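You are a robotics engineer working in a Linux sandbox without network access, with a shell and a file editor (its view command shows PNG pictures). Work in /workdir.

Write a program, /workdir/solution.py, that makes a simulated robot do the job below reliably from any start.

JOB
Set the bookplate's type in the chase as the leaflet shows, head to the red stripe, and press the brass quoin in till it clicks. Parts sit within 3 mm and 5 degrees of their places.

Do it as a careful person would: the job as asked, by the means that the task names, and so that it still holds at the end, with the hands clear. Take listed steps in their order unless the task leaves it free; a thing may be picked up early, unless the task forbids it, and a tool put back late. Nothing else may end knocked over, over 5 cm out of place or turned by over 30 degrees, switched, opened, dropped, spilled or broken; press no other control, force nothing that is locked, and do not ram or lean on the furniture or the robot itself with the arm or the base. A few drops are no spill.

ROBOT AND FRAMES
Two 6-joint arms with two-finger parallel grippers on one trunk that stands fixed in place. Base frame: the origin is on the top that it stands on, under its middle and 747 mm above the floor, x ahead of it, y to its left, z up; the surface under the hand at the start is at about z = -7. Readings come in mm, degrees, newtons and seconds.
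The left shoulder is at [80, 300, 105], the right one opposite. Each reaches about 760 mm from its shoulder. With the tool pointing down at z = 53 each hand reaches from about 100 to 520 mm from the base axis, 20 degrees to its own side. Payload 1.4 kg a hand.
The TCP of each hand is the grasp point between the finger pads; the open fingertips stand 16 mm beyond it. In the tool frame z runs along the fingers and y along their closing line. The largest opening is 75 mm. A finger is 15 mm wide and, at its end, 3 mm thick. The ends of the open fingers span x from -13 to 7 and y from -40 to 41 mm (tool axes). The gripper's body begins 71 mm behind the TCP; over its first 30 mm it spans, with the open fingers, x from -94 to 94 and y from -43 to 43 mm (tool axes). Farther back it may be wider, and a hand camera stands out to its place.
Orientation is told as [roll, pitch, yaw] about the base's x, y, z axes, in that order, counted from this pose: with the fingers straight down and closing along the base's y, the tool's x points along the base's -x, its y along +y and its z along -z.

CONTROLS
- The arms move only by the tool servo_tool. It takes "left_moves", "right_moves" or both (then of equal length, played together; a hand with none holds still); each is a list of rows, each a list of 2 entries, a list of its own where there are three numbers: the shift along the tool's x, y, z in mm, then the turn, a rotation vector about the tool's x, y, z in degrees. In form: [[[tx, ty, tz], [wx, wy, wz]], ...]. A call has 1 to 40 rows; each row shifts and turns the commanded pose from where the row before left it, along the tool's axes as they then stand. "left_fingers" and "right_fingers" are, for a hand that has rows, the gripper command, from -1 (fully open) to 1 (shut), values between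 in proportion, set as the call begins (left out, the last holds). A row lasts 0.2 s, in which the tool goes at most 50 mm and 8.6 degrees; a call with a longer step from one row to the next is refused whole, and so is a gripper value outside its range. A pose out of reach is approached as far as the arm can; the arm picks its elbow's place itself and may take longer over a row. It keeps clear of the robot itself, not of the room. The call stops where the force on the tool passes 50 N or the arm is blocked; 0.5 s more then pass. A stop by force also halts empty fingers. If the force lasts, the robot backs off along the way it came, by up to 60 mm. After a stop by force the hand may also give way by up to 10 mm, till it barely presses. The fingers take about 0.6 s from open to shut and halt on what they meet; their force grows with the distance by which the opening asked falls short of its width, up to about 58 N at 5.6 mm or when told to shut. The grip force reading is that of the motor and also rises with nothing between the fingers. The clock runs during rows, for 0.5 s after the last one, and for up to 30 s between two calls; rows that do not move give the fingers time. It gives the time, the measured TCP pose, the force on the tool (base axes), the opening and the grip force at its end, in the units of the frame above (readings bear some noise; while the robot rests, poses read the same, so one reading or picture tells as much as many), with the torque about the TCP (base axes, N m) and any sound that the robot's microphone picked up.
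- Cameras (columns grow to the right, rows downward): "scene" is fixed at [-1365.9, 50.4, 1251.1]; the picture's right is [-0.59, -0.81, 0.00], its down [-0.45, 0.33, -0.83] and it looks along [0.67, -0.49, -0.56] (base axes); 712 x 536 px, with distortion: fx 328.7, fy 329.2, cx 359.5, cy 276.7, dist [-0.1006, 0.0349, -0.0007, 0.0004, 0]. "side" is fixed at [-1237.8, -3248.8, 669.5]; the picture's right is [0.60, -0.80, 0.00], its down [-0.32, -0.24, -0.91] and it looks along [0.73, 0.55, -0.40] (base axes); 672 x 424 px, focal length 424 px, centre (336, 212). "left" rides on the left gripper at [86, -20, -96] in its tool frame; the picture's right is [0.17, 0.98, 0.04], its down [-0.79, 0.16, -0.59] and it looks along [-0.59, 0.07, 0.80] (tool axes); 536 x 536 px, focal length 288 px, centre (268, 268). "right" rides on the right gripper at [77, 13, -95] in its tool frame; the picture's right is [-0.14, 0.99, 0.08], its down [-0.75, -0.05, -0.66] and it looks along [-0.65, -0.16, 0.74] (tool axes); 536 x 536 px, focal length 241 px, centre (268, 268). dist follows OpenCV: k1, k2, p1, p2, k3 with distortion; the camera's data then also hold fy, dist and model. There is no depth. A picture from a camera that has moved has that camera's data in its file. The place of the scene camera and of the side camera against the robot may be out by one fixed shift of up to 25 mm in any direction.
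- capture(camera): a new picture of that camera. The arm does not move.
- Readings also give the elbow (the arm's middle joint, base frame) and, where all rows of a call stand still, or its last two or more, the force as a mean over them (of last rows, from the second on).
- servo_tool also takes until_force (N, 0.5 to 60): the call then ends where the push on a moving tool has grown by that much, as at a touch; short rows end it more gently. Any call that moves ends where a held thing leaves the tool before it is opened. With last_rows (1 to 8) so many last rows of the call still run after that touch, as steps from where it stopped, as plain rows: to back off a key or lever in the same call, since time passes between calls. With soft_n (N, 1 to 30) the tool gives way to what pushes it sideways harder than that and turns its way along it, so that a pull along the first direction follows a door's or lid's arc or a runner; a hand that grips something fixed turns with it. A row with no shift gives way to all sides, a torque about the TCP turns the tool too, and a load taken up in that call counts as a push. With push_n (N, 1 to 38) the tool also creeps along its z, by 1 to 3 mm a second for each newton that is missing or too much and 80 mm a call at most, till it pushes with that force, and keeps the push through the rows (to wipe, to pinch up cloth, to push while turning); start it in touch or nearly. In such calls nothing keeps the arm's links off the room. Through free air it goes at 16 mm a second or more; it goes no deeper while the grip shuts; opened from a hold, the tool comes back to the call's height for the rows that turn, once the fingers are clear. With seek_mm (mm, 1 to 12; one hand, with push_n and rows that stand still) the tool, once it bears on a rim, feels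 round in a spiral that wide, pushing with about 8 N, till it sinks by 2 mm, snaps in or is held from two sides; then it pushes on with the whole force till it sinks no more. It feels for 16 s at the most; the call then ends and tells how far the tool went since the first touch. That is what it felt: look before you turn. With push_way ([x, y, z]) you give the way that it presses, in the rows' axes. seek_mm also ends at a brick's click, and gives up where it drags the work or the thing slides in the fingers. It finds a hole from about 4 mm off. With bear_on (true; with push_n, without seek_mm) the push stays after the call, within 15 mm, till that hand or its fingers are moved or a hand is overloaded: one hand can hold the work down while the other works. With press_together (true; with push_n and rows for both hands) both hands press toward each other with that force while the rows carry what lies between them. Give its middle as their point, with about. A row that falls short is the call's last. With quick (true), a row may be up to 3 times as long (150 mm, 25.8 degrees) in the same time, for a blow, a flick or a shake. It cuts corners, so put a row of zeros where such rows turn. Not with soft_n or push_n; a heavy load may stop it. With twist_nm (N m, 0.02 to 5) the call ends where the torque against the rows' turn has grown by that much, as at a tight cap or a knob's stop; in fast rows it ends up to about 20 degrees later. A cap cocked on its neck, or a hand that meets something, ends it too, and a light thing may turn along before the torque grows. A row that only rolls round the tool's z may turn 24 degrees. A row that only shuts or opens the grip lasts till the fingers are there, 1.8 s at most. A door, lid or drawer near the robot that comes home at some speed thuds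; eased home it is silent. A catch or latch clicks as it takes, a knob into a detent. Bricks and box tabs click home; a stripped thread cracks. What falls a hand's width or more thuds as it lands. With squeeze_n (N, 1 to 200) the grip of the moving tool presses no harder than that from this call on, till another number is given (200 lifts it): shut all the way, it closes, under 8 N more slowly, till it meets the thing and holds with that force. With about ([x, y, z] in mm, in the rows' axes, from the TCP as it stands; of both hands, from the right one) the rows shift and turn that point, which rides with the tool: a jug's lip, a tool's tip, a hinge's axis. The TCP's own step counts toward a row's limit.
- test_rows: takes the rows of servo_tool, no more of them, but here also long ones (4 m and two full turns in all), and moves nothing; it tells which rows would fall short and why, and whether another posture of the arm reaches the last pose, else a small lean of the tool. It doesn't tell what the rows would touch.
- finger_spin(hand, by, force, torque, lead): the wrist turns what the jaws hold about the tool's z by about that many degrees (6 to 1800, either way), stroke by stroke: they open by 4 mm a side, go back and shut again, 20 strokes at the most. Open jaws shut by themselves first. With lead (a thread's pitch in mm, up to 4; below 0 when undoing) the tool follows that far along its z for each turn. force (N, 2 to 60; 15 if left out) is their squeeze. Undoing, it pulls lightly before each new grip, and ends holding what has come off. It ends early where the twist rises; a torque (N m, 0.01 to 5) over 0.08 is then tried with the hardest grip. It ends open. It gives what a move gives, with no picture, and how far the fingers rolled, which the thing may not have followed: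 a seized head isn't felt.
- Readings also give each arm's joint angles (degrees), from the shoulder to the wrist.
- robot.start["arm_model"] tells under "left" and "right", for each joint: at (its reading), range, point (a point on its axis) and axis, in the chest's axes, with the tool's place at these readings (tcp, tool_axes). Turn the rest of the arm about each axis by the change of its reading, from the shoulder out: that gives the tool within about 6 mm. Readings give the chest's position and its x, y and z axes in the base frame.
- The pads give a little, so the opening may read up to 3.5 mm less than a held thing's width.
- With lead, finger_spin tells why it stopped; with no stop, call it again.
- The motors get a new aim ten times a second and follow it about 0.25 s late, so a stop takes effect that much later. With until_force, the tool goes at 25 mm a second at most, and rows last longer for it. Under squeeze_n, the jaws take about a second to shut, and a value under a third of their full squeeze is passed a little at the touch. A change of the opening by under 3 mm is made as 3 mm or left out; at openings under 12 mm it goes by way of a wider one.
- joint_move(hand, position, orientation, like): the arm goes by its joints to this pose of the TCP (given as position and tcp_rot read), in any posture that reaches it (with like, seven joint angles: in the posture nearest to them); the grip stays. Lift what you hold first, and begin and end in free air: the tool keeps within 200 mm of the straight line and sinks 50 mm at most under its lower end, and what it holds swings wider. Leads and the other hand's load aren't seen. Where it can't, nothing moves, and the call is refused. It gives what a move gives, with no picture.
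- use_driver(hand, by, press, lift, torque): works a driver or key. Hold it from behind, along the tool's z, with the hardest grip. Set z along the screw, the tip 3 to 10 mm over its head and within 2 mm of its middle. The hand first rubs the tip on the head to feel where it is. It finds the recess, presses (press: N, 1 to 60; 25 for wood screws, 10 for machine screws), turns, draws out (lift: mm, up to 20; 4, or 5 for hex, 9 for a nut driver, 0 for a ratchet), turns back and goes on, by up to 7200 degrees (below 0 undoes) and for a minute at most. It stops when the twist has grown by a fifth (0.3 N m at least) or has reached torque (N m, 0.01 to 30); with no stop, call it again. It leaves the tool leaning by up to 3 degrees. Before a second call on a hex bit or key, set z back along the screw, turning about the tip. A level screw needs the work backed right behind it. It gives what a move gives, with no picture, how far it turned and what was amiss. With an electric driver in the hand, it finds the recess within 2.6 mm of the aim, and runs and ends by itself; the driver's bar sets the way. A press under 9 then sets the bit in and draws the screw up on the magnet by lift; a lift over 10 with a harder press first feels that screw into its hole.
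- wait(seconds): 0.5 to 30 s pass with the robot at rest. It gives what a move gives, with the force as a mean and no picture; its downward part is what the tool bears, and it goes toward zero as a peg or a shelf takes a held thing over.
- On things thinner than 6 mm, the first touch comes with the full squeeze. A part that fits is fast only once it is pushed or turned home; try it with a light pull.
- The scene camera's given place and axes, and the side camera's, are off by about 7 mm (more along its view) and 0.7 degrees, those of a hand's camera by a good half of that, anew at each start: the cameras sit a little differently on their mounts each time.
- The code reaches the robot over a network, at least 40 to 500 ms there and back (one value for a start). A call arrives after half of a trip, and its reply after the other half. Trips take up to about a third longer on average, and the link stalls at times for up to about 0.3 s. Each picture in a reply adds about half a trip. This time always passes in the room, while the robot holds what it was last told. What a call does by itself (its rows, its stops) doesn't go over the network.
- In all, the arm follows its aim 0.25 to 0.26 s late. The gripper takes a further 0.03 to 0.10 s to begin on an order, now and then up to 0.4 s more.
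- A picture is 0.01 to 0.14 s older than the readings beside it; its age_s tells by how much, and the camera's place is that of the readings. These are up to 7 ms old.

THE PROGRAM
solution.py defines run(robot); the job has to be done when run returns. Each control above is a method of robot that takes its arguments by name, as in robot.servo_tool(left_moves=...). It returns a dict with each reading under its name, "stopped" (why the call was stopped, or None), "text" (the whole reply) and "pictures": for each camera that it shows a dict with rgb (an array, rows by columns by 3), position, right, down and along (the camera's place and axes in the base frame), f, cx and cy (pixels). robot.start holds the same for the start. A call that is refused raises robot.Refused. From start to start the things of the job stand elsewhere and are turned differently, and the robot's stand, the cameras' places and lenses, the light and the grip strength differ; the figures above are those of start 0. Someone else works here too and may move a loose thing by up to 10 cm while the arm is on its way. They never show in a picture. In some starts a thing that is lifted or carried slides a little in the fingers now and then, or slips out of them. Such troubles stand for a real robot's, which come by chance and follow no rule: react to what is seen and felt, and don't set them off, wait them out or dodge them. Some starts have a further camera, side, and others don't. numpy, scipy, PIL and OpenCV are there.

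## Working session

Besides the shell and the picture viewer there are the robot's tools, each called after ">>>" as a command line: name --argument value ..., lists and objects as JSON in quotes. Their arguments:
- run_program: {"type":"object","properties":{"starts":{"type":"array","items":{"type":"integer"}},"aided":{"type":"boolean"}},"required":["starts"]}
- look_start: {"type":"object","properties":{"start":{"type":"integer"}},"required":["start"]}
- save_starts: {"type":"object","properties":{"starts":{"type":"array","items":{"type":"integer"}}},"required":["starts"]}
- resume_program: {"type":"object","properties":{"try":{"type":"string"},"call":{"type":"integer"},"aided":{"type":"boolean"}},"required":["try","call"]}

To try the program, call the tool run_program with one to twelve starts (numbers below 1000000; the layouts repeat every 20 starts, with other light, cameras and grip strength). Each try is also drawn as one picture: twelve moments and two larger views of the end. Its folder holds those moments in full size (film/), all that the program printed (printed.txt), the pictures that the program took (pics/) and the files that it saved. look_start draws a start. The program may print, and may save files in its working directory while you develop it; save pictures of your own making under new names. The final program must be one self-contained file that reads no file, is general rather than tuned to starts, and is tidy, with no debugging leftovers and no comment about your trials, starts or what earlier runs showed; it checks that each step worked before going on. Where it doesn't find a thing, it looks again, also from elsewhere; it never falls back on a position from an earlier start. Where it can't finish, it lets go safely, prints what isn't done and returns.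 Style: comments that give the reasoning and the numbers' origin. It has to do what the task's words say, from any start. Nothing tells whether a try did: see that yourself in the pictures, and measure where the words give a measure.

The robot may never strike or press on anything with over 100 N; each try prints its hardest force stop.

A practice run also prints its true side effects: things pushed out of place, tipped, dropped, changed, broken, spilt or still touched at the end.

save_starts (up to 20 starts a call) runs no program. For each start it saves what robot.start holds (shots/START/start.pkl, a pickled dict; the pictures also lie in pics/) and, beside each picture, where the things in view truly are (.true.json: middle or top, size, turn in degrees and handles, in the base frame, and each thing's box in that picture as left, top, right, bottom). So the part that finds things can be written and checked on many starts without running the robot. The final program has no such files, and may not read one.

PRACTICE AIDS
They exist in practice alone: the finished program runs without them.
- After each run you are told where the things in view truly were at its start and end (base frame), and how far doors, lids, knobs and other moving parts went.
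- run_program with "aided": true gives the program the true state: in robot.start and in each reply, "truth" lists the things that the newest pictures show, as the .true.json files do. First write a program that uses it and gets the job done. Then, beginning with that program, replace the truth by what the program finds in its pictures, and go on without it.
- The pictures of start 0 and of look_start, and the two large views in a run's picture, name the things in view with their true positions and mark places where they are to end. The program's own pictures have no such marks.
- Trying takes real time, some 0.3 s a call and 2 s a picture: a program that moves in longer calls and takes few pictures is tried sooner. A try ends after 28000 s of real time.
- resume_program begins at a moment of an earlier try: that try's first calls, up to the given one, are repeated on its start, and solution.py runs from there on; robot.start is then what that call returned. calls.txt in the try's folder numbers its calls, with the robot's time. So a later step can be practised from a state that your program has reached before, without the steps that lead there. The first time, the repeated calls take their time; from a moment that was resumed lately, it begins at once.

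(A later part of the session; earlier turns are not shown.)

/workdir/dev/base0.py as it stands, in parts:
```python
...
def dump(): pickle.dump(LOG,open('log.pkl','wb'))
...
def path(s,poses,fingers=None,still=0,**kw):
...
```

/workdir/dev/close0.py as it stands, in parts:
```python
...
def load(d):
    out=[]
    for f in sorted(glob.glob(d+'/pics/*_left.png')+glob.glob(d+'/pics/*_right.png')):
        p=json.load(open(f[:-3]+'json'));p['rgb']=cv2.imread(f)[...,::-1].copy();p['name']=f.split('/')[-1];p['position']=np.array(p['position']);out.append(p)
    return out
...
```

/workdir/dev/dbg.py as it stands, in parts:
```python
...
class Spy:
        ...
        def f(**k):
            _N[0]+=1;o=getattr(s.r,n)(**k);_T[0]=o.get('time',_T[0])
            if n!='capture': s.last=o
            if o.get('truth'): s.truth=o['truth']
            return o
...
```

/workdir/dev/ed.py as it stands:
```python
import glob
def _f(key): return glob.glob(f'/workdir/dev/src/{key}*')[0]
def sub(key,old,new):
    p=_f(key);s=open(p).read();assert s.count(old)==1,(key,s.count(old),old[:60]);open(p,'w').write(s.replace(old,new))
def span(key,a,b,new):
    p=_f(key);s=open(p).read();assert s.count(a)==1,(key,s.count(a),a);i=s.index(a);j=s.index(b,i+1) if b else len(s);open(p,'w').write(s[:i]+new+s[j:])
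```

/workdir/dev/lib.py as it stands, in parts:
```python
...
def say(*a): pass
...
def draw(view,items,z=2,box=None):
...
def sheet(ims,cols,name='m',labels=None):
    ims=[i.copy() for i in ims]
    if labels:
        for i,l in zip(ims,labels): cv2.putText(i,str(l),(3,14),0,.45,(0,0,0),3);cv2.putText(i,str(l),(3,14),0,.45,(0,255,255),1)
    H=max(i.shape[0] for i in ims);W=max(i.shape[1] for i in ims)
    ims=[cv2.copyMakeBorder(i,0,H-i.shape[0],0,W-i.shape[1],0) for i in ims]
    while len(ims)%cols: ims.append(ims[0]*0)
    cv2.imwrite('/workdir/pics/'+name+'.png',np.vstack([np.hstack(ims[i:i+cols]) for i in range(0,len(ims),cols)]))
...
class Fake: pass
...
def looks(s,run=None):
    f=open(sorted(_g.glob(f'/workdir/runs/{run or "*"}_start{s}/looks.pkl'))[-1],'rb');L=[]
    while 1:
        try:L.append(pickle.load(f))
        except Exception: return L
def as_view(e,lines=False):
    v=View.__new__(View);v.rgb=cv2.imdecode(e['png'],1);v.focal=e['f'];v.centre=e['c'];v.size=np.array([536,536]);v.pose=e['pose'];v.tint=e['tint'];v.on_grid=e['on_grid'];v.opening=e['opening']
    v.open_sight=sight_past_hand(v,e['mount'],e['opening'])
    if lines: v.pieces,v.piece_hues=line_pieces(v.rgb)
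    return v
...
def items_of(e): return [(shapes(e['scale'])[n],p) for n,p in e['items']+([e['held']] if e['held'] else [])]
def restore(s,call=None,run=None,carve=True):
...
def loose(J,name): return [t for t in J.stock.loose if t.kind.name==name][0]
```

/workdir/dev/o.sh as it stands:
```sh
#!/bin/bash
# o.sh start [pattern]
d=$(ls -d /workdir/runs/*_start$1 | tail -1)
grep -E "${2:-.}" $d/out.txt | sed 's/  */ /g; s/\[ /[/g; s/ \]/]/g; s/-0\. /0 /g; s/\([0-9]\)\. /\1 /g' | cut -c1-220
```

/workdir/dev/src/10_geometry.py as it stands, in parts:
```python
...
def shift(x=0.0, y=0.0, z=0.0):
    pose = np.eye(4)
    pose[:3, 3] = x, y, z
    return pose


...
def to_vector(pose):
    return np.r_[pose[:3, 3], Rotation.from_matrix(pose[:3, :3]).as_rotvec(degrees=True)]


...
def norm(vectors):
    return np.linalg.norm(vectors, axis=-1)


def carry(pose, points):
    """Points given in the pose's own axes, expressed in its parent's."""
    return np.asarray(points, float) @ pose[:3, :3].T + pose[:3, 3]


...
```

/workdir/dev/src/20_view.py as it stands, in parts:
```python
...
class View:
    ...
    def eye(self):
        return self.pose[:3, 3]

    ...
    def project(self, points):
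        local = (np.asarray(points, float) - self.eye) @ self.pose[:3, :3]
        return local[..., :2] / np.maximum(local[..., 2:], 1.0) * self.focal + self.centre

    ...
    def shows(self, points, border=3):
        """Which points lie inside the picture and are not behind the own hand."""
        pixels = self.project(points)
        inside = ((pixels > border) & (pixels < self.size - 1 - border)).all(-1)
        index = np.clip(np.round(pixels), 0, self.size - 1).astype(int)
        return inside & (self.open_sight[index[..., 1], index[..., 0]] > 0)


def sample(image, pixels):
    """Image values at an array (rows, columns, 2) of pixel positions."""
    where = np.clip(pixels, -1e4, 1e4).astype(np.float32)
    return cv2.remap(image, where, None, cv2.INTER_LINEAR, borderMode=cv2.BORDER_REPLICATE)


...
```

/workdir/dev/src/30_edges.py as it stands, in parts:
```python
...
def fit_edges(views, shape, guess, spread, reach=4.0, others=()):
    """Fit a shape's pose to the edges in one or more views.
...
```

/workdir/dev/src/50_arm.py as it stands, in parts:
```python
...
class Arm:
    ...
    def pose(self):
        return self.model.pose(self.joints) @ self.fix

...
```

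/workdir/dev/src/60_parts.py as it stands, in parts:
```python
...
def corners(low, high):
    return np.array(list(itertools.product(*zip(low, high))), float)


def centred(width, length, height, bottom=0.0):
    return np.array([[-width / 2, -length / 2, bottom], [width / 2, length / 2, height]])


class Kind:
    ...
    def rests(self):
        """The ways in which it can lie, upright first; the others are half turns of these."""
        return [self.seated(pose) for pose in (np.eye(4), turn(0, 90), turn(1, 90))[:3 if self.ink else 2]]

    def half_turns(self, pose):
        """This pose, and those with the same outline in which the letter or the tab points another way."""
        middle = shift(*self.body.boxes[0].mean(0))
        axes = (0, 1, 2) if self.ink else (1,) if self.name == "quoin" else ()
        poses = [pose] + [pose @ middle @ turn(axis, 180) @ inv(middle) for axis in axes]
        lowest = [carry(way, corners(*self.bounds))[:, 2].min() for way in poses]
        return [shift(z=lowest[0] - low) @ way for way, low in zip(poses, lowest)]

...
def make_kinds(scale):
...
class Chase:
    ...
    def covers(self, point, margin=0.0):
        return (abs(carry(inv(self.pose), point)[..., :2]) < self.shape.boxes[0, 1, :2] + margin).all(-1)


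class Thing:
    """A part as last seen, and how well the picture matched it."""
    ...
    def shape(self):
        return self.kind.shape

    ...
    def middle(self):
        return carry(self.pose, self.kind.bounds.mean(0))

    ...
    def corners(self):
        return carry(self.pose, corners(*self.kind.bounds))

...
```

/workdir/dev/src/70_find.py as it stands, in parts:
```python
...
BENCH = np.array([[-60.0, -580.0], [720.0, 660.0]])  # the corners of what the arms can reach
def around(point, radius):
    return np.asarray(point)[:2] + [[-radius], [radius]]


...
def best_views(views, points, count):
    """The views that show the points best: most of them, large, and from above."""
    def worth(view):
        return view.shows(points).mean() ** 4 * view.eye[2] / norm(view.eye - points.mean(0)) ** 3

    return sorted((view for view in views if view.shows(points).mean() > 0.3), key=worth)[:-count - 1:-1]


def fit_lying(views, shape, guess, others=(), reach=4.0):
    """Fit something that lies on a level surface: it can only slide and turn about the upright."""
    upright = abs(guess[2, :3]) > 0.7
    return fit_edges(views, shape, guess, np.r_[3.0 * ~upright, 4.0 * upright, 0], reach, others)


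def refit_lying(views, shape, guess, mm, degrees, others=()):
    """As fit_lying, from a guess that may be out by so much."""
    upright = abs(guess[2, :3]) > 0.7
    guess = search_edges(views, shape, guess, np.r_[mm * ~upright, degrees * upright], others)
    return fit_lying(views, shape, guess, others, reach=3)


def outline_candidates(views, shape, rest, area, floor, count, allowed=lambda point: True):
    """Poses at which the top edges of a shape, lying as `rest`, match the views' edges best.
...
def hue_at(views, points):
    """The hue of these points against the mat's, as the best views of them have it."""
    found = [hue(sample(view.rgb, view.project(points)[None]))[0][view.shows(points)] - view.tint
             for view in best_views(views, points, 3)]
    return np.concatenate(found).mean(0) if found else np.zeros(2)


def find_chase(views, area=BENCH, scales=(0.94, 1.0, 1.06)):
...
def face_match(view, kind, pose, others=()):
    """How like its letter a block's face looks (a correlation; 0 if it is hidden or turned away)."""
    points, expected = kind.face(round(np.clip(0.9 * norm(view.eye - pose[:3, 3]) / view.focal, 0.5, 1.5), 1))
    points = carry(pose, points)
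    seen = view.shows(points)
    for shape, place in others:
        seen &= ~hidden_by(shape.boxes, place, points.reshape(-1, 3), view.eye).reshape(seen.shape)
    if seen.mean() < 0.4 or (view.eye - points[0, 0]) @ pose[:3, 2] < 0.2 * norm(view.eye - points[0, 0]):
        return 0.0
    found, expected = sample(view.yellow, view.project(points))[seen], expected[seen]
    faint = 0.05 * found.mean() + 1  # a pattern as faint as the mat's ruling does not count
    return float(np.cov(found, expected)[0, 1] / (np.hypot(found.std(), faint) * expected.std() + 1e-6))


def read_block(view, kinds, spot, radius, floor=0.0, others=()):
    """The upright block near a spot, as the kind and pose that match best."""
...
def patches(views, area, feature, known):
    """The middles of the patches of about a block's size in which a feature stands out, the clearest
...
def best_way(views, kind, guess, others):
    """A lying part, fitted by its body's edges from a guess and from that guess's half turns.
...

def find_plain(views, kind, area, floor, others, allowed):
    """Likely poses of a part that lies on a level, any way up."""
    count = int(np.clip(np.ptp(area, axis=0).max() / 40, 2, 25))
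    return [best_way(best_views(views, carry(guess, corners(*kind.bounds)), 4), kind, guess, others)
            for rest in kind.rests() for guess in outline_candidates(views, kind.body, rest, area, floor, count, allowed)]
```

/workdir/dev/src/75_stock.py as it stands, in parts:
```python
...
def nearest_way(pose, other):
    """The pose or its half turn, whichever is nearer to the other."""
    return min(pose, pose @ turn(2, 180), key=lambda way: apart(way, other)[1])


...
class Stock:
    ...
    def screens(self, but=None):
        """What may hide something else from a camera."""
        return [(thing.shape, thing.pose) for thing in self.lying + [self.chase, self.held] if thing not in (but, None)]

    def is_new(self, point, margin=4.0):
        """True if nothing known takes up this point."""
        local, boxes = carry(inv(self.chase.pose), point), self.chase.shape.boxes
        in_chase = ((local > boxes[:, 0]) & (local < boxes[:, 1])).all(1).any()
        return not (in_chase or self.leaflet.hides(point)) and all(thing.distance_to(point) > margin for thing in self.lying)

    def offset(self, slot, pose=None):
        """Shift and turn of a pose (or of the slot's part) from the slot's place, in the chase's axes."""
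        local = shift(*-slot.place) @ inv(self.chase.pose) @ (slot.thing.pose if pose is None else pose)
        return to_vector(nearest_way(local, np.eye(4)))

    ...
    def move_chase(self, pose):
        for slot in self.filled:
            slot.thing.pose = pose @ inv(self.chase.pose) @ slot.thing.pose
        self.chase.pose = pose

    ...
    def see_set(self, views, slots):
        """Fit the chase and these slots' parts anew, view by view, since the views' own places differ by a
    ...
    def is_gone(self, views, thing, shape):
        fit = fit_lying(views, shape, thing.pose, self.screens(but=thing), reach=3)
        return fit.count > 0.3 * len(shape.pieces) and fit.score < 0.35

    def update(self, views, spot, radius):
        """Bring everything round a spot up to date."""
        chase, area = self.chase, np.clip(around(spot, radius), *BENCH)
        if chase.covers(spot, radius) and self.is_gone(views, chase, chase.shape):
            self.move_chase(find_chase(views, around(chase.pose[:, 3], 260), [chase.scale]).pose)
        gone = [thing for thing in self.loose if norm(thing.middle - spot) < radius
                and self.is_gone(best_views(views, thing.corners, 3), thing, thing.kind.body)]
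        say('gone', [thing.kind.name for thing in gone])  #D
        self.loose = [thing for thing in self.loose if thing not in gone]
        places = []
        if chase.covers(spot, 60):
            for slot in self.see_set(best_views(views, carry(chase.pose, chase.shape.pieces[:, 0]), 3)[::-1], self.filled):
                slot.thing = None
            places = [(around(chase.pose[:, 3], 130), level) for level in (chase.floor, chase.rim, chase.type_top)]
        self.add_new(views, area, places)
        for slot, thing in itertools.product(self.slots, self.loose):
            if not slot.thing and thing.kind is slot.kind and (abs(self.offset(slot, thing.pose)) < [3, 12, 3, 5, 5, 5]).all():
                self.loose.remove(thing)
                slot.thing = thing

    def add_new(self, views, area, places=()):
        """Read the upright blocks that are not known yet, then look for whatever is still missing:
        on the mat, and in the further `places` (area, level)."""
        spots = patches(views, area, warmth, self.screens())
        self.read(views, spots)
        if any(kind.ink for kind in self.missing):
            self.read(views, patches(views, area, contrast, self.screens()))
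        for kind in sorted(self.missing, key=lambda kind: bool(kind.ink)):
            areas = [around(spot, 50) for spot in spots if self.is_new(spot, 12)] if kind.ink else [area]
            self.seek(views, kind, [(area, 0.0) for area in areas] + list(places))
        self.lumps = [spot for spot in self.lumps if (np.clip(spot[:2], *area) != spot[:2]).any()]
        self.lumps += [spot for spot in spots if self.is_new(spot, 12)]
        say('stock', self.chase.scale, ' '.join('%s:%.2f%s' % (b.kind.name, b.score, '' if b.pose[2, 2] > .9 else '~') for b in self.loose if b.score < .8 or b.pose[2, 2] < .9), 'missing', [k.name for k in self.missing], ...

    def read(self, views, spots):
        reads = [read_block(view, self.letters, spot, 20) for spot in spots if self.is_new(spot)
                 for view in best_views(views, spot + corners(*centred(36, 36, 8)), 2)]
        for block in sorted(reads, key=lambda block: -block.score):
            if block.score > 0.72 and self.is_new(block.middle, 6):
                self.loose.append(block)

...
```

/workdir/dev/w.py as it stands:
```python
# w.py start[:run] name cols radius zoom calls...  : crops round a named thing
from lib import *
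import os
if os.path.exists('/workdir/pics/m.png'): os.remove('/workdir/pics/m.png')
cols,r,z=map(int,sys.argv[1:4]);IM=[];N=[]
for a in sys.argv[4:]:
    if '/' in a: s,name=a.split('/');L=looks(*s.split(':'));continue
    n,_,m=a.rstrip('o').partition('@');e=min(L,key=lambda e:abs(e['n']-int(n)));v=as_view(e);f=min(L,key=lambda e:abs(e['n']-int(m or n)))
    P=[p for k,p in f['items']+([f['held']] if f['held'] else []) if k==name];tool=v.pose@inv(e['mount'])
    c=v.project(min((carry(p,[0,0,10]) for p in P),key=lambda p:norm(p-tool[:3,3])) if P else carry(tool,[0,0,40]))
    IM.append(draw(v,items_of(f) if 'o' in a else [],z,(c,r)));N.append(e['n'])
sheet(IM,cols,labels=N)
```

```bash
cd /workdir/dev && for s in 109 110 111 113 114 118; do echo == $s;  bash o.sh $s 'Trouble|Error|shove|stock|roll'; done; cat > drops.py <<'EOF'
from lib import *
def drops():
    for s in (109,110,111,113,114,118):
        L=looks(s,'021')
        for l in open(f'/workdir/runs/021_start{s}/out.txt'):
            w=l.split()
            if len(w)>2 and w[2]=='DROP':
                yield s,w[3],[e for e in L if int(w[4])<e['n']<=int(w[5])],np.array([float(w[6]),float(w[7]),0])
if __name__=='__main__':
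    IM=[];N=[]
    for s,name,E,spot in drops():
        v=best_views([as_view(e) for e in E],spot+corners(*centred(90,90,30)),1)[0];IM.append(draw(v,[],1,(v.project(spot+[0,0,20]),95)));N.append(f'{len(N)} {s} {name}')
    sheet(IM,7,labels=N)
EOF
python3 drops.py
```

```text
== 109
 34 57 stock 0.98 bar:0.69 quoin:0.68~ missing [] lumps 6
175 334 Trouble no way was found to take the quoin
== 110
 34 70 stock 0.99 quoin:0.71~ missing [] lumps 4
 92 209 Trouble the X is not where it was
148 343 Trouble no way was found to take the quoin
== 111
 34 64 stock 1.06 quoin:0.77~ missing [] lumps 3
 58 134 Trouble the X is not where it was
 66 155 stock 1.06 quoin:0.77~ missing [] lumps 3
103 228 roll 12.0 -> 0.0
183 380 Trouble the quoin is not where it was
== 113
 34 67 stock 1.06 reglet:0.77 quoin:0.78~ missing [] lumps 3
== 114
 34 58 stock 0.97 quoin:0.65~ missing [] lumps 5
179 350 Trouble no way was found to take the quoin
== 118
 34 60 stock 1.03 quoin:0.74~ missing [] lumps 4
 69 142 Trouble the left arm fell short: stopped in row 5 (left hand): the held thing left the tool; the commanded pose is now the measured one
 76 161 stock 1.03 quoin:0.74~ X:0.84~ missing [] lumps 5
116 262 Trouble the X is not where it was
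123 280 stock 1.03 quoin:0.74~ X:0.85~ missing [] lumps 5
239 525 Trouble the X is not where it was
```

View /workdir/pics/m.png

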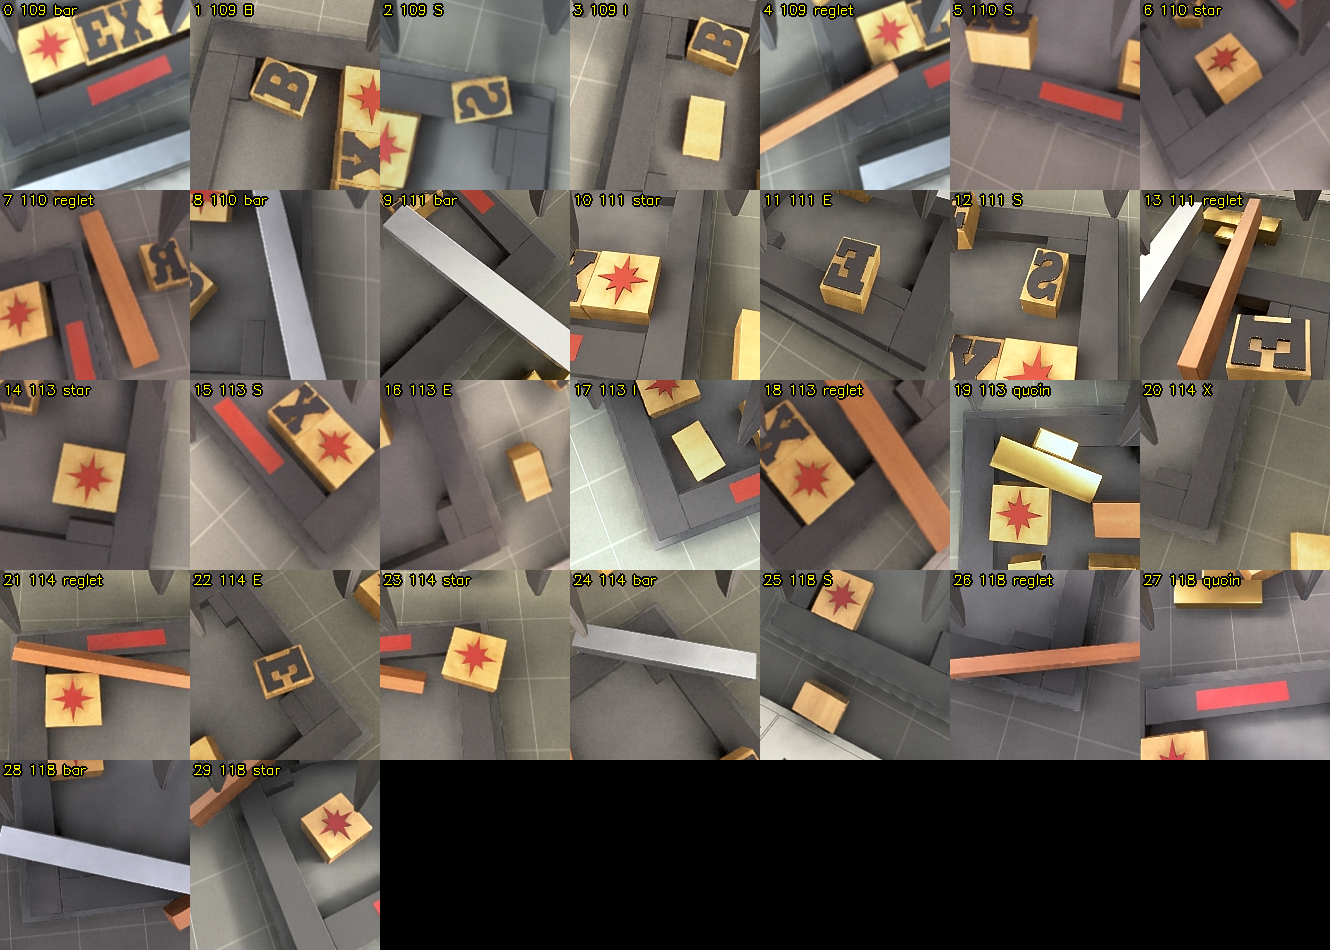

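```bash
cd /workdir/dev && cat > t21.py <<'EOF'
from lib import *
import lib,drops
def edge_match(views, shape, poses, fields):
    pieces = shape.pieces[::2]
    back = poses[:, :3, :3].transpose(0, 2, 1)
    points, halves, one, other = (pieces[:, i] @ back for i in range(4))
    points += poses[:, None, :3, 3]
    total = count = 0
    for view, field in zip(views, fields):
        sight = view.eye - points
        seen = view.shows(points) & (np.maximum((one * sight).sum(2), (other * sight).sum(2)) > 0)
        pixels = view.project(points)
        along = (view.project(points + halves) - pixels) @ [1j, -1]
        total += ((sample(field, pixels) @ [1, -1j] * (along / abs(along)) ** 2).real * seen).sum(1)
        count += seen.sum(1)
    return total / (count + len(pieces) / 2)
def find_leaning(views, kind, area, floor, others, allowed):
    random, found = np.random.default_rng(0), []
    fields = [[cv2.GaussianBlur(view.edges, (0, 0), blur) for view in views] for blur in (2.5, 1.8, 1.2, 0.6)]
    for view, rest in itertools.product(views, kind.rests()):
        for seed in outline_candidates([view], kind.body, rest, area, floor, 5, allowed):
            poses = seed[None]
            for field, share in zip(fields, (1, 0.6, 0.35, 0.2)):
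                poses = random.choice(poses, 400)
                middles = poses[:, :3] @ np.r_[kind.bounds.mean(0), 1]
                turns = Rotation.from_rotvec(share * random.normal(size=(400, 3)) * np.minimum(0.35, 16 / np.sqrt((kind.size**2).sum() - kind.size**2))).as_matrix()
                middles += share * (random.normal(0, 2, (400, 3)) + random.normal(0, 14, (400, 1)) * (view.eye - middles) / view.eye[2])
                poses[:, :3, :3] = poses[:, :3, :3] @ turns
                poses[:, :3, 3] = middles - poses[:, :3, :3] @ kind.bounds.mean(0)
                match = edge_match(views, kind.body, poses, field)
                poses = poses[np.argsort(-match)[:8]]
            found.append((match.max(), poses[0]))
    out=[]
    for m,p in sorted(found,key=lambda f:-f[0]):
        if len(out)<12 and allowed(carry(p,kind.bounds.mean(0))):
            p=fit_edges(views,kind.body,p,[2]*3+[4]*3+[0],3,others).pose
            t=best_way(views,kind,p,others);t.m=m;out.append(t)
    return out
if __name__=='__main__':
    IM=[];N=[];last=None;D=list(drops.drops());part=int(sys.argv[1])
    D+=[(102,'bar',[e for e in looks(102,'020') if 544<e['n']<551],np.array([230,-60,0.]))]
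    for i,(s,name,E,spot) in enumerate(D):
        if (s in (109,110,111,102))!=part: continue
        if s!=last: extra=[];last=s
        J=restore(s,E[-1]['n'],'020' if s==102 else '021',carve=False);K=J.stock;K.leaflet=Fake();K.leaflet.hides=lambda p:False;K.loose+=extra;V=[as_view(e) for e in E];t0=time.time()
        k=K.kinds[name];area=around(spot,160)
        A=max((t for fl in (0,K.chase.floor,K.chase.rim,K.chase.type_top) for t in find_plain(V,k,area,fl,K.screens(),K.is_new)),key=lambda t:t.score);t1=time.time()
        F=sorted(find_leaning(V,k,area,12,K.screens(),K.is_new),key=lambda t:-t.score);B=F[0];sec=[t for t in F if norm(t.middle-B.middle)>15]
        print(i,s,name,'flat %.2f'%A.score,A.middle.round(),A.pose[2,:3],'lean %.2f'%B.score,B.middle.round(),B.pose[2,:3],'2nd %.2f'%(sec[0].score if sec else 0),'t %.0f %.0f'%(t1-t0,time.time()-t1),flush=True)
        t=max(A,B,key=lambda t:t.score);extra.append(t)
        v=best_views(V,t.corners,1)[0];IM.append(draw(v,[(t.shape,t.pose)],1,(v.project(t.middle),95)));N.append(f'{i} {name} {t.score:.2f}')
    pickle.dump((IM,N),open(f'/tmp/im{part}.pkl','wb'))
EOF
cat > two.sh <<'EOF'
export OMP_NUM_THREADS=1 OPENBLAS_NUM_THREADS=1
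python3 $1 1 > /tmp/a.txt 2>&1 & python3 $1 0 > /tmp/b.txt 2>&1; wait; cat /tmp/a.txt /tmp/b.txt | sed 's/  */ /g; s/\[ /[/g; s/ \]/]/g; s/-0\. /0 /g; s/\([0-9]\)\. /\1 /g'
python3 -c "
from lib import *
a,b=[pickle.load(open(f'/tmp/im{p}.pkl','rb')) for p in (1,0)];sheet(a[0]+b[0],7,labels=a[1]+b[1])"
EOF
bash two.sh t21.py
```

```text
0 109 bar flat 0.83 [515 -10 10.] [0 0 1.] lean 0.84 [515 -10 10.] [0 -0.01 1.] 2nd 0.65 t 2 3
1 109 B flat 0.85 [390 80 22.] [0 0 1.] lean 0.86 [390 80 22.] [0 0 1.] 2nd 0.46 t 7 4
2 109 S flat 0.77 [372 -43 34.] [0 0 1.] lean 0.82 [372 -43 35.] [0 0 1.] 2nd 0.42 t 5 3
3 109 I flat 0.77 [382 28 18.] [1 0 0.] lean 0.78 [382 28 18.] [-1 0 0.] 2nd 0.38 t 6 3
4 109 reglet flat 0.49 [604 -200 10.] [0 0 1.] lean 0.85 [451 -83 26.] [0.26 -0.05 0.96] 2nd 0.71 t 2 3
5 110 S flat 0.42 [482 75 10.] [-1 0 -0.] lean 0.42 [348 -156 26.] [0.49 -0.21 0.84] 2nd 0.41 t 4 3
6 110 star flat 0.45 [304 -235 17.] [0 -1 -0.] lean 0.96 [329 -54 28.] [0.33 0 0.94] 2nd 0.70 t 6 4
7 110 reglet flat 0.77 [419 65 4.] [0 1 0.] lean 0.78 [419 65 5.] [0 1 -0.] 2nd 0.52 t 2 3
8 110 bar flat 0.86 [263 -13 33.] [0 0 1.] lean 0.50 [266 -18 33.] [0 0.99 -0.13] 2nd 0.45 t 2 3
9 111 bar flat 0.40 [476 -96 46.] [0 1 0.] lean 0.70 [370 -28 39.] [-0.13 0.02 0.99] 2nd 0.47 t 2 3
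10 111 star flat 0.80 [168 -23 18.] [0 -1 0.] lean 0.83 [168 -23 18.] [0 -1 0.01] 2nd 0.40 t 7 4
11 111 E flat 0.77 [348 -118 37.] [0 0 1.] lean 0.82 [348 -118 37.] [0 0 1.] 2nd 0.52 t 6 3
12 111 S flat 0.87 [271 -96 24.] [0 0 1.] lean 0.87 [271 -96 24.] [-0.01 0 1.] 2nd 0.41 t 5 4
13 111 reglet flat 0.79 [389 -72 35.] [0 0 1.] lean 0.87 [389 -72 36.] [0 0 1.] 2nd 0.56 t 2 3
30 102 bar flat 0.37 [223 -48 10.] [0 0 1.] lean 0.82 [222 -53 22.] [-0.19 -0.04 0.98] 2nd 0.59 t 2 3
14 113 star flat 0.96 [330 10 24.] [0 0 1.] lean 0.96 [330 10 24.] [0 -0.01 1.] 2nd 0.52 t 6 4
15 113 S flat 0.69 [535 -185 12.] [0 0 -1.] lean 0.68 [535 -186 13.] [-1 0.01 -0.01] 2nd 0.46 t 5 3
16 113 E flat 0.73 [405 126 13.] [1 0 0.] lean 0.74 [405 126 13.] [1 0 -0.] 2nd 0.34 t 4 4
17 113 I flat 0.81 [339 -43 19.] [1 0 0.] lean 0.83 [339 -43 19.] [-1 0 0.02] 2nd 0.48 t 5 3
18 113 reglet flat 0.79 [444 17 29.] [0 1 -0.] lean 0.86 [443 17 30.] [0 1 -0.02] 2nd 0.70 t 2 3
19 113 quoin flat 0.43 [490 -66 18.] [0 0 -1.] lean 0.66 [346 45 31.] [0.28 0.96 0.08] 2nd 0.40 t 2 3
20 114 X flat 0.81 [214 13 11.] [0 0 -1.] lean 0.69 [214 13 13.] [-0.01 -0.01 1.] 2nd 0.34 t 5 4
21 114 reglet flat 0.57 [395 -105 21.] [0 0 1.] lean 0.87 [394 -108 30.] [-0.12 0.47 0.88] 2nd 0.64 t 2 3
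22 114 E flat 0.74 [397 -4 34.] [0 0 1.] lean 0.79 [397 -4 34.] [-0.01 0 1.] 2nd 0.46 t 5 3
23 114 star flat 0.98 [298 -104 34.] [0 0 1.] lean 0.43 [423 -30 -5.] [0.58 -0.16 -0.8] 2nd 0.42 t 6 4
24 114 bar flat 0.75 [326 -3 32.] [0 0 1.] lean 0.49 [517 -19 -15.] [-0.18 0.84 -0.52] 2nd 0.48 t 2 3
25 118 S flat 0.78 [475 -29 11.] [-1 0 0.] lean 0.78 [475 -29 11.] [-1 0.02 0.01] 2nd 0.39 t 5 3
26 118 reglet flat 0.87 [276 35 34.] [0 0 1.] lean 0.53 [290 54 15.] [0 0.83 0.55] 2nd 0.50 t 2 3
27 118 quoin flat 0.66 [367 -183 8.] [0 1 -0.] lean 0.63 [367 -182 8.] [0 1 -0.03] 2nd 0.45 t 2 3
28 118 bar flat 0.82 [381 25 34.] [0 0 1.] lean 0.82 [381 25 34.] [0 0 1.] 2nd 0.50 t 2 3
29 118 star flat 0.97 [319 -32 24.] [0 0 1.] lean 0.99 [319 -32 23.] [0 -0.01 1.] 2nd 0.00 t 5 4
```

View /workdir/pics/m.png

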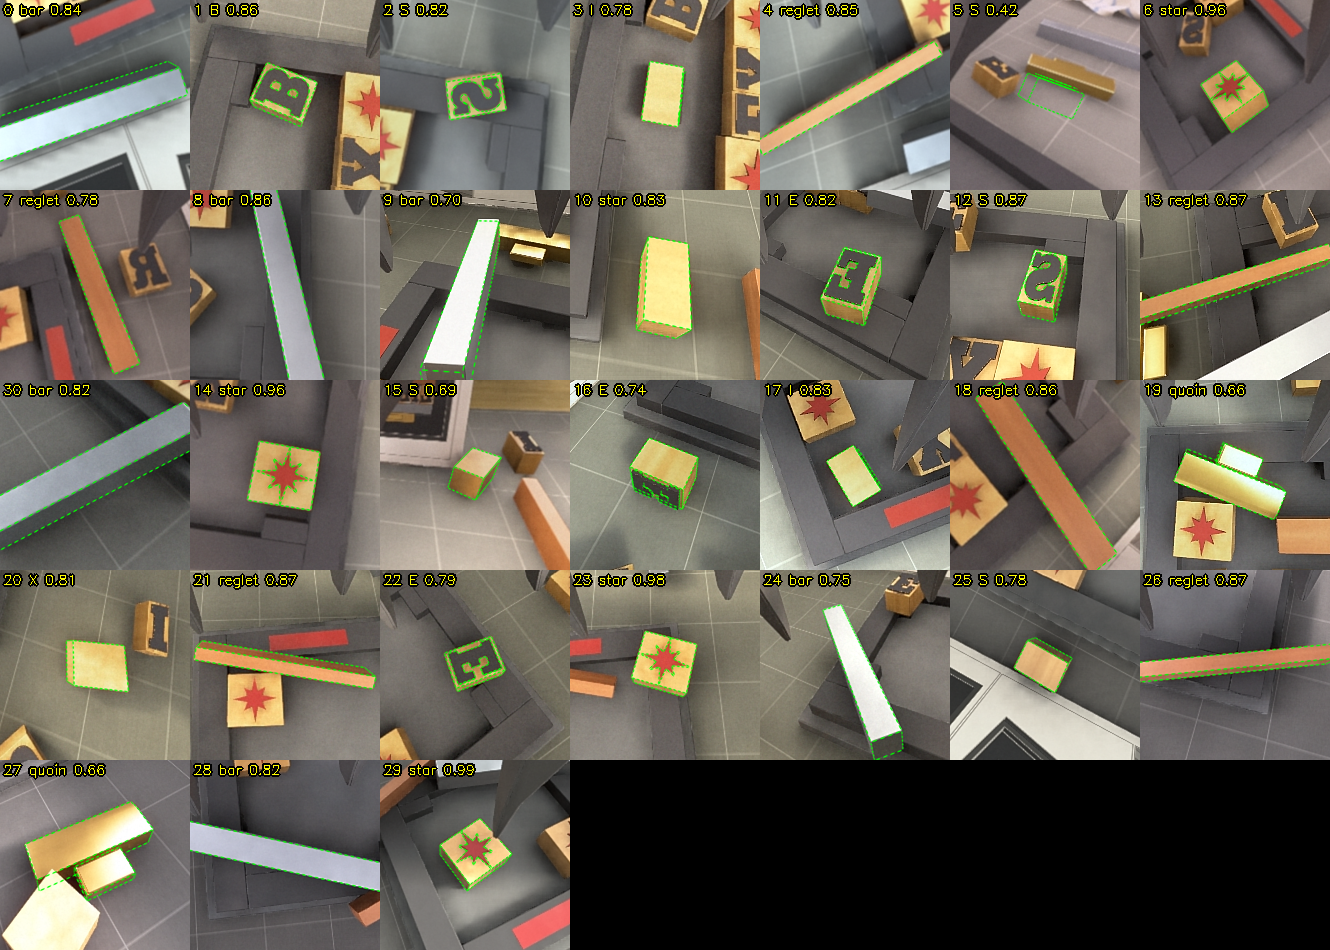

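```bash
cd /workdir/dev && bash o.sh 118 ' X|stock' | cut -c1-150; bash o.sh 110 ' X'; bash o.sh 111 'see (X|quoin)'; python3 - <<'EOF'
from lib import *
import drops
D=list(drops.drops());IM=[];N=[]
for e in D[5][2]: IM.append(cv2.resize(draw(as_view(e),items_of(e),1),(330,330),interpolation=cv2.INTER_AREA));N.append(e['n'])
for s,n,k in ((118,116,'X'),(118,239,'X'),(110,92,'X'),(111,58,'X'),(111,183,'quoin')):
    e=[e for e in looks(s) if e['n']==n][0];IM.append(cv2.resize(draw(as_view(e),[i for i,j in zip(items_of(e),e['items']) if j[0]==k],1),(330,330),interpolation=cv2.INTER_AREA));N.append((s,n))
sheet(IM,4,labels=N)
EOF
```

```text
 34 60 stock 1.03 quoin:0.74~ missing [] lumps 4
 56 111 plan X left 5.28 take 2.81 [330 -180.] 0 0
 60 124 plan X left 5.19 take 2.73 [330 -180.] 0 0
 62 132 see X True [-0.4 0 0 0 0 0.1] 0.84
 67 137 took X 0.77 [-1.2 0.4 -0.6 -0.1 0.5 0.1] -0.89
 76 161 stock 1.03 quoin:0.74~ X:0.84~ missing [] lumps 5
 76 161 plan X left 7.86 take 0.61 [186.07 30.51] 0 0
 78 175 see X True [0.1 0 0 0 0 0.2] 0.67
 85 182 took X 0.82 [0.6 0.9 -0.2 -0.5 -0.3 -0.1] -0.89
 93 199 plan X right 3.32 take 0.76 [180 -90.] 0 0
 96 214 see X True [0.7 0 19.5 -180 0 0.7] 0.73
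 96 214 plan X left 3.59 take 1.04 [330 -180.] 0 0
 99 230 see X True [0.2 0 -1 0 -0.3 0.] 0.61
105 237 took X 0.63 [-0.7 -0.7 0.2 0.1 0.2 -0.1] -0.89
113 252 plan X right 0.33 take 0.09 goal 0 0
116 262 see X True [-6.4 -15.4 0 0 0 -98.3] 0.45
116 262 Trouble the X is not where it was
123 280 stock 1.03 quoin:0.74~ X:0.85~ missing [] lumps 5
123 280 plan X right 6.76 take 1.2 [330 -192.14] 0 0
125 291 see X True [-0.1 0 0 0 0 -179.9] 0.71
237 516 plan X left 10.52 take 1.8 [146.07 80.51] 0 0
239 525 see X True [4.1 -6.2 0 0 0 -5.5] 0.28
239 525 Trouble the X is not where it was
 90 204 plan X right 0.55 take 0.15 goal 0 0
 92 209 see X True [12 -2.1 0 0 0 -110.2] 0.23
 92 209 Trouble the X is not where it was
 58 134 see X True [9.4 11.8 0 0 0 48.3] 0.2
 69 165 see X True [0.3 -0.2 0 0 0 -0.] 0.79
183 380 see quoin True [-0.1 0 -0.7 0 0.5 0.] 0.46
```

View /workdir/pics/m.png

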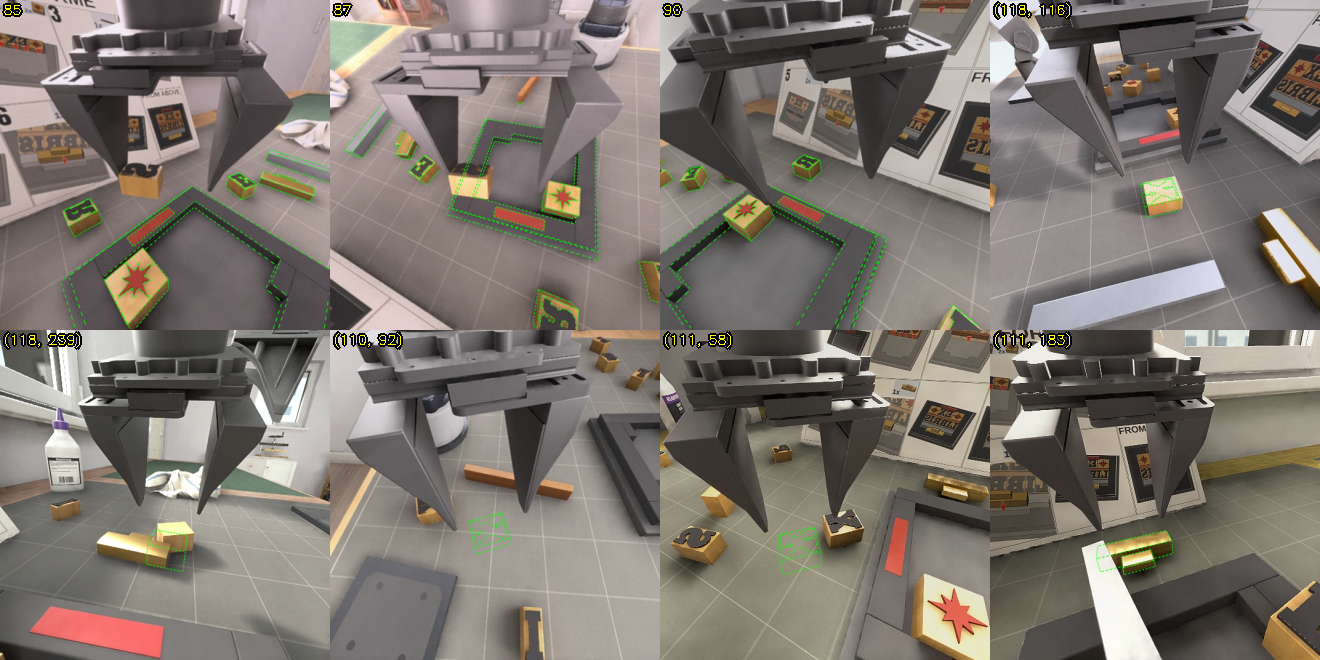

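```bash
cd /workdir/dev && python3 w.py 6 38 3 118/X 78 78o 96 96o 96@99o 99 && python3 - <<'EOF'
from lib import *
J=restore(118,96,carve=False);t=loose(J,'X');v=as_view(J.L[-1]);k=t.kind
for p in k.half_turns(refit_lying([v],k.body,t.pose,10,8).pose):
    f=fit_lying([v],k.body,p);print(f.score,f.count,face_match(v,k,f.pose),(v.eye-t.middle)@p[:3,2]/norm(v.eye-t.middle))
EOF
```

```text
0.8998843987172376 63 0.3235964295454623 0.8359019288763759
0.8997565071925148 63 0.0 -0.8359019288763762
0.8994005128300783 63 0.0 -0.8359019288763759
0.9002612974418692 63 0.34417205905510107 0.8359019288763759
```

View /workdir/pics/m.png

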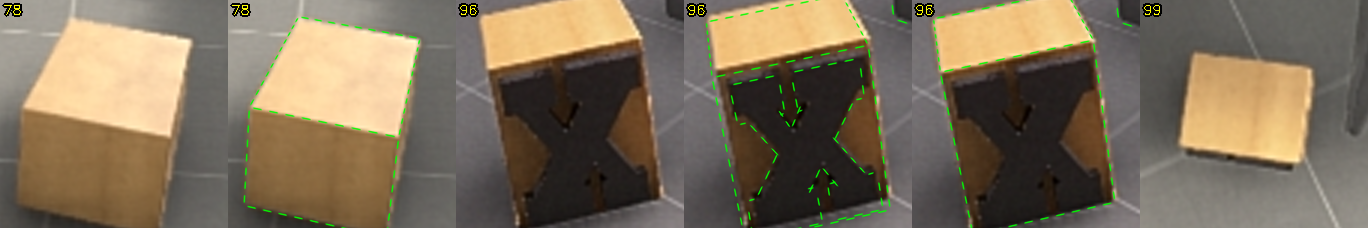

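```bash
cd /workdir/dev && cat > /tmp/e.py <<'EOF'
import sys; sys.path.insert(0,'/workdir/dev')
from ed import *
sub('70','''    points = carry(pose, points)
    seen = view.shows(points)
    for shape''','''    # Only an upright block's face is sure to be lighter than what is round it.
    seen = (abs(points[..., :2]) < kind.size[:2] / 2 - 1).all(2) | (pose[2, 2] > 0.9)
    points = carry(pose, points)
    seen &= view.shows(points)
    for shape''')
span('70','def find_plain(',None,'''def find_level(views, kind, area, floor, others, allowed):
    """Likely poses of a part that lies flat on a level, any way up."""
    count = int(np.clip(np.ptp(area, axis=0).max() / 40, 2, 25))
    return [best_way(best_views(views, carry(guess, corners(*kind.bounds)), 4), kind, guess, others)
            for rest in kind.rests() for guess in outline_candidates(views, kind.body, rest, area, floor, count, allowed)]


def find_leaning(views, kind, area, floor, others, allowed):
    """Likely poses of a part that leans on something. To any one view it still looks much as if it lay flat,
    so such outlines are tilted and slid along the line of sight at random, ever less, till all views agree."""
    random, middle, found = np.random.default_rng(0), kind.bounds.mean(0), []
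    tilts = np.minimum(0.35, 16 / np.sqrt((kind.size**2).sum() - kind.size**2))  # radians: 8 mm at a corner
    rounds = [(share, [cv2.GaussianBlur(view.edges, (0, 0), 2.8 * share) for view in views]) for share in (1, 0.6, 0.35, 0.2)]
    for view, rest in itertools.product(views, kind.rests()):
        for guess in outline_candidates([view], kind.body, rest, area, floor, 5, allowed):
            poses = guess[None]
            for share, fields in rounds:
                poses = random.choice(poses, 400) @ shift(*middle)
                slide, sideways, turns = share * random.normal(size=(3, len(poses), 3))
                poses[:, :3, 3] += 14 * slide[:, :1] * (view.eye - poses[:, :3, 3]) / view.eye[2] + 2 * sideways
                poses[:, :3, :3] = poses[:, :3, :3] @ Rotation.from_rotvec(tilts * turns).as_matrix()
                poses = poses @ shift(*-middle)
                match = edge_match(views, fields, kind.body.pieces[::2], poses)
                poses = poses[np.argsort(-match)[:8]]
            if allowed(carry(poses[0], middle)) and carry(poses[0], corners(*kind.bounds))[:, 2].min() > -5:
                found.append(Thing(kind, poses[0], match.max()))
    fits = [fit_edges(views, kind.body, thing.pose, [2] * 3 + [4] * 3 + [0], 3, others)
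            for thing in sorted(found, key=lambda thing: thing.score)[-10:]]
    return [best_way(views, kind, fit.pose, others) for fit in fits]


''')
s=open('/workdir/dev/src/30_edges.py').read()
s+='''def edge_match(views, fields, pieces, poses):
    """For each of many poses: how well those pieces that face the views run along their edge fields."""
    points, halves, *normals = pieces[:, :4].swapaxes(0, 1)[:, None] @ poses[:, :3, :3].swapaxes(1, 2)
    points += poses[:, None, :3, 3]
    total, count = 0.0, len(pieces) / 2
    for view, field in zip(views, fields):
        seen = view.shows(points) & ((normals * (view.eye - points)).sum(3).max(0) > 0)
        pixels = view.project(points)
        across = (view.project(points + halves) - pixels) @ [1j, -1]
        total += ((sample(field, pixels) @ [1, -1j] * np.exp(2j * np.angle(across))).real * seen).sum(1)
        count += seen.sum(1)
    return total / count


'''
open('/workdir/dev/src/30_edges.py','w').write(s)
span('75','    def update(self',None,'''    def update(self, views, spot, radius):
        """Bring everything round a spot up to date."""
        chase, area = self.chase, np.clip(around(spot, radius), *BENCH)
        if chase.covers(spot, radius) and self.is_gone(views, chase, chase.shape):
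            self.move_chase(find_chase(views, around(chase.pose[:, 3], 260), [chase.scale]).pose)
        gone = [thing for thing in self.loose if norm(thing.middle - spot) < radius
                and self.is_gone(best_views(views, thing.corners, 3), thing, thing.kind.body)]
        say('gone', [thing.kind.name for thing in gone])  #D
        self.loose = [thing for thing in self.loose if thing not in gone]
        at_chase = best_views(views, carry(chase.pose, chase.shape.pieces[:, 0]), 3) if chase.covers(spot, 100) else []
        for slot in self.see_set(at_chase[::-1], self.filled):
            slot.thing = None
        self.add_new(views, area, at_chase)
        for slot, thing in itertools.product(self.slots, self.loose):
            # So near its place, a part will be squared up by those that are set after it.
            if not slot.thing and thing.kind is slot.kind and (abs(self.offset(slot, thing.pose)) < [5, 16, 3, 5, 5, 10]).all():
                self.loose.remove(thing)
                slot.thing = thing

    def add_new(self, views, area, at_chase=()):
        """Read the upright blocks that are not known yet, then look for whatever is still missing:
        on the mat, and in the views `at_chase` also in, on and against the chase."""
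        spots = patches(views, area, warmth, self.screens())
        self.read(views, spots)
        if any(kind.ink for kind in self.missing):
            self.read(views, patches(views, area, contrast, self.screens()))
        for kind in sorted(self.missing, key=lambda kind: bool(kind.ink)):
            areas = [around(spot, 50) for spot in spots if self.is_new(spot, 12)] if kind.ink else [area]
            self.seek(views, kind, areas, at_chase)
        self.lumps = [spot for spot in self.lumps if (np.clip(spot[:2], *area) != spot[:2]).any()]
        self.lumps += [spot for spot in spots if self.is_new(spot, 12)]
        say('stock', self.chase.scale, ' '.join('%s:%.2f%s' % (b.kind.name, b.score, '' if b.pose[2, 2] > .99 else b.pose[2, :3].round(1)) for b in self.loose if b.score < .8 or b.pose[2, 2] < .99), 'missing', [k.name for k in self.missing], 'lumps', len(self.lumps))  #D

    def read(self, views, spots):
        reads = [read_block(view, self.letters, spot, 20) for spot in spots if self.is_new(spot)
                 for view in best_views(views, spot + corners(*centred(36, 36, 8)), 2)]
        for block in sorted(reads, key=lambda block: -block.score):
            if block.score > 0.72 and self.is_new(block.middle, 6) and not self.chase.covers(block.middle):
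                self.loose.append(block)

    def seek(self, views, kind, areas, at_chase):
        """Look for a part that lies any way up."""
        chase, known = self.chase, (self.screens(), self.is_new)
        found = [thing for area in areas for thing in find_level(views, kind, area, 0.0, *known)]
        for floor in (chase.floor, chase.rim, chase.type_top) if at_chase else ():
            found += find_level(at_chase, kind, around(chase.pose[:, 3], 170), floor, *known)
            for thing in find_leaning(at_chase, kind, around(chase.pose[:, 3], 199), floor, *known):
                found.append(Thing(kind, thing.pose, thing.score - 0.1))  # so free a fit scores that much more by chance
        for thing in found:
            # Wood and brass are mostly warmer than what is round them; the bar is as grey as the mat.
            inner, outer = (hue_at(views, thing.middle + share * (thing.corners - thing.middle)) for share in (0.3, [2, 2, 0]))
            thing.score += np.clip(0.3 * (inner - outer).sum() - 0.04, -0.05, 0.05) * (-1 if kind.name == "bar" else 1)
        self.loose += sorted((thing for thing in found if thing.score > 0.5), key=lambda thing: thing.score)[-1:]


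''')
sub('75','return to_vector(nearest_way(local, np.eye(4)))','return to_vector(nearest_way(local, np.eye(4)) if slot.kind.either_way else local)')
EOF
python3 /tmp/e.py; cat > t22.py <<'EOF'
from lib import *
import lib,drops
IM=[];N=[];last=None;D=list(drops.drops());part=int(sys.argv[1]);OUT={}
D+=[(102,'bar',[e for e in looks(102,'020') if 544<e['n']<551],np.array([230,-60,0.]))]
for i,(s,name,E,spot) in enumerate(D):
    if (s in (109,110,111,102))!=part: continue
    run='020' if s==102 else '021'
    if s!=last: extra=[];last=s;LF=restore(s,34,run).room.leaflet
    J=restore(s,E[-1]['n'],run,carve=False);K=J.stock;K.leaflet=LF;K.loose+=[Thing(K.kinds[t.kind.name],t.pose,1) for t in extra];V=[as_view(e) for e in E];t0=time.time()
    before=list(K.lying)
    try: K.update(V,spot,160)
    except Trouble as e: print(i,e)
    new=[t for t in K.lying if t not in before];extra+=new
    print(i,s,name,[(t.kind.name,round(float(t.score),2),t.middle.round().tolist(),t.pose[2,:3].round(1).tolist()) for t in new],'gone',[t.kind.name for t in before if t not in K.lying],'t %.0f'%(time.time()-t0),flush=True)
    OUT[i]=(s,run,E[-1]['n'],[(t.kind.name,t.pose) for t in new])
    for t in new: v=best_views(V,t.corners,1)[0];IM.append(draw(v,[(t.shape,t.pose)],1,(v.project(t.middle),95)));N.append(f'{i} {t.kind.name} {t.score:.2f}')
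pickle.dump((IM,N),open(f'/tmp/im{part}.pkl','wb'));pickle.dump(OUT,open(f'/tmp/found{part}.pkl','wb'))
EOF
python3 - <<'EOF'
from lib import *
J=restore(118,96,carve=False);t=loose(J,'X');v=as_view(J.L[-1]);k=t.kind
print([face_match(v,k,fit_lying([v],k.body,p).pose) for p in k.half_turns(refit_lying([v],k.body,t.pose,10,8).pose)])
EOF
bash two.sh t22.py | sed 's/\.0\b//g'
```

```text
[0.6913950027012766, 0.0, 0.0, 0.7408425213794272]
0 109 bar [('bar', 0.88, [515, -10, 10], [0, -0, 1])] gone [] t 12
1 109 B [('B', 0.84, [390, 80, 22], [0, 0, 1])] gone [] t 20
2 109 S [('S', 0.79, [372, -43, 34], [-0, 0, 1])] gone [] t 17
3 109 I [('I', 0.8, [382, 28, 18], [-1, -0, 0])] gone [] t 16
4 109 reglet [('reglet', 0.79, [451, -83, 26], [0.3, -0.1, 1])] gone [] t 12
5 110 S [] gone [] t 16
6 110 star [('star', 0.91, [329, -54, 28], [-0.3, -0, 0.9]), ('X', 0.57, [320, 12, 19], [1, 0, -0])] gone [] t 48
7 110 reglet [('reglet', 0.82, [419, 65, 4], [-0, 1, 0])] gone [] t 28
8 110 bar [('bar', 0.91, [263, -13, 33], [-0, -0, 1])] gone [] t 29
9 111 bar [('bar', 0.79, [373, -27, 39], [-0.1, 0, 1])] gone [] t 13
10 111 star [('star', 0.85, [168, -23, 18], [-0, -1, 0])] gone [] t 23
11 111 E [('E', 0.79, [348, -118, 37], [0, 0, 1])] gone [] t 19
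12 111 S [('S', 0.8, [271, -96, 24], [-0, 0, 1])] gone [] t 31
13 111 reglet [('reglet', 0.85, [389, -72, 35], [0, -0, 1]), ('quoin', 0.73, [452, -36, 9], [0, 1, 0])] gone [] t 25
30 102 bar [('bar', 0.77, [222, -53, 22], [-0.2, -0, 1])] gone [] t 13
14 113 star [('star', 1.01, [330, 10, 24], [0, 0, 1])] gone [] t 18
15 113 S [('S', 0.73, [535, -185, 12], [-0, -0, -1])] gone [] t 17
16 113 E [('E', 0.85, [405, 126, 13], [1, 0, 0])] gone [] t 17
17 113 I [('I', 0.81, [339, -43, 19], [-1, 0, 0])] gone [] t 16
18 113 reglet [('reglet', 0.84, [444, 17, 29], [-0, 1, -0])] gone [] t 13
19 113 quoin [('quoin', 0.54, [346, 45, 31], [0.3, 1, 0.1])] gone [] t 12
20 114 X [('X', 0.81, [214, 13, 11], [-0, 0, -1])] gone [] t 17
21 114 reglet [('reglet', 0.82, [394, -108, 30], [-0.1, 0.5, 0.9])] gone [] t 12
22 114 E [('E', 0.78, [397, -4, 34], [-0, -0, 1])] gone [] t 16
23 114 star [('star', 1.03, [298, -104, 34], [0, -0, 1])] gone [] t 19
24 114 bar [('bar', 0.8, [326, -3, 32], [-0, -0, 1]), ('E', 0.86, [418, -11, 34], [-0, -0, 1])] gone ['E'] t 28
25 118 S [('S', 0.83, [475, -29, 11], [-1, 0, 0])] gone [] t 18
26 118 reglet [('reglet', 0.92, [276, 35, 34], [-0, 0, 1]), ('R', 0.51, [400, 203, 13], [1, -0, 0])] gone ['R'] t 31
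27 118 quoin [('quoin', 0.7, [367, -183, 8], [0, 1, -0]), ('X', 0.8, [330, -205, 12], [-0, 0, -1])] gone ['X'] t 31
28 118 bar [('bar', 0.85, [381, 25, 34], [0, -0, 1])] gone [] t 13
29 118 star [('star', 1.03, [319, -32, 24], [-0, -0, 1])] gone ['R'] t 18
```

```bash
cd /workdir/dev && python3 - <<'EOF'
from lib import *
import drops
D=list(drops.drops());IM=[];N=[];print(D[26][3])
for e in D[26][2]:
    v=as_view(e);it=[i for i,j in zip(items_of(e),e['items']) if j[0]=='R'];print(it[0][1][:3,3]);IM.append(cv2.resize(draw(v,it,1),(400,400),interpolation=cv2.INTER_AREA));N.append(e['n'])
    k=make_kinds(e['scale'])['R'];f=fit_lying([v],k.body,it[0][1],reach=3);print(f.score,f.count,len(k.body.pieces))
sheet(IM,3,labels=N)
EOF
```

```text
[276.71  35.57   0.  ]
[147.88 -35.57  -0.  ]
0.0 0 112
[147.88 -35.57  -0.  ]
0.13204779977588568 84 112
[147.88 -35.57  -0.  ]
0.051056441638296444 40 112
```

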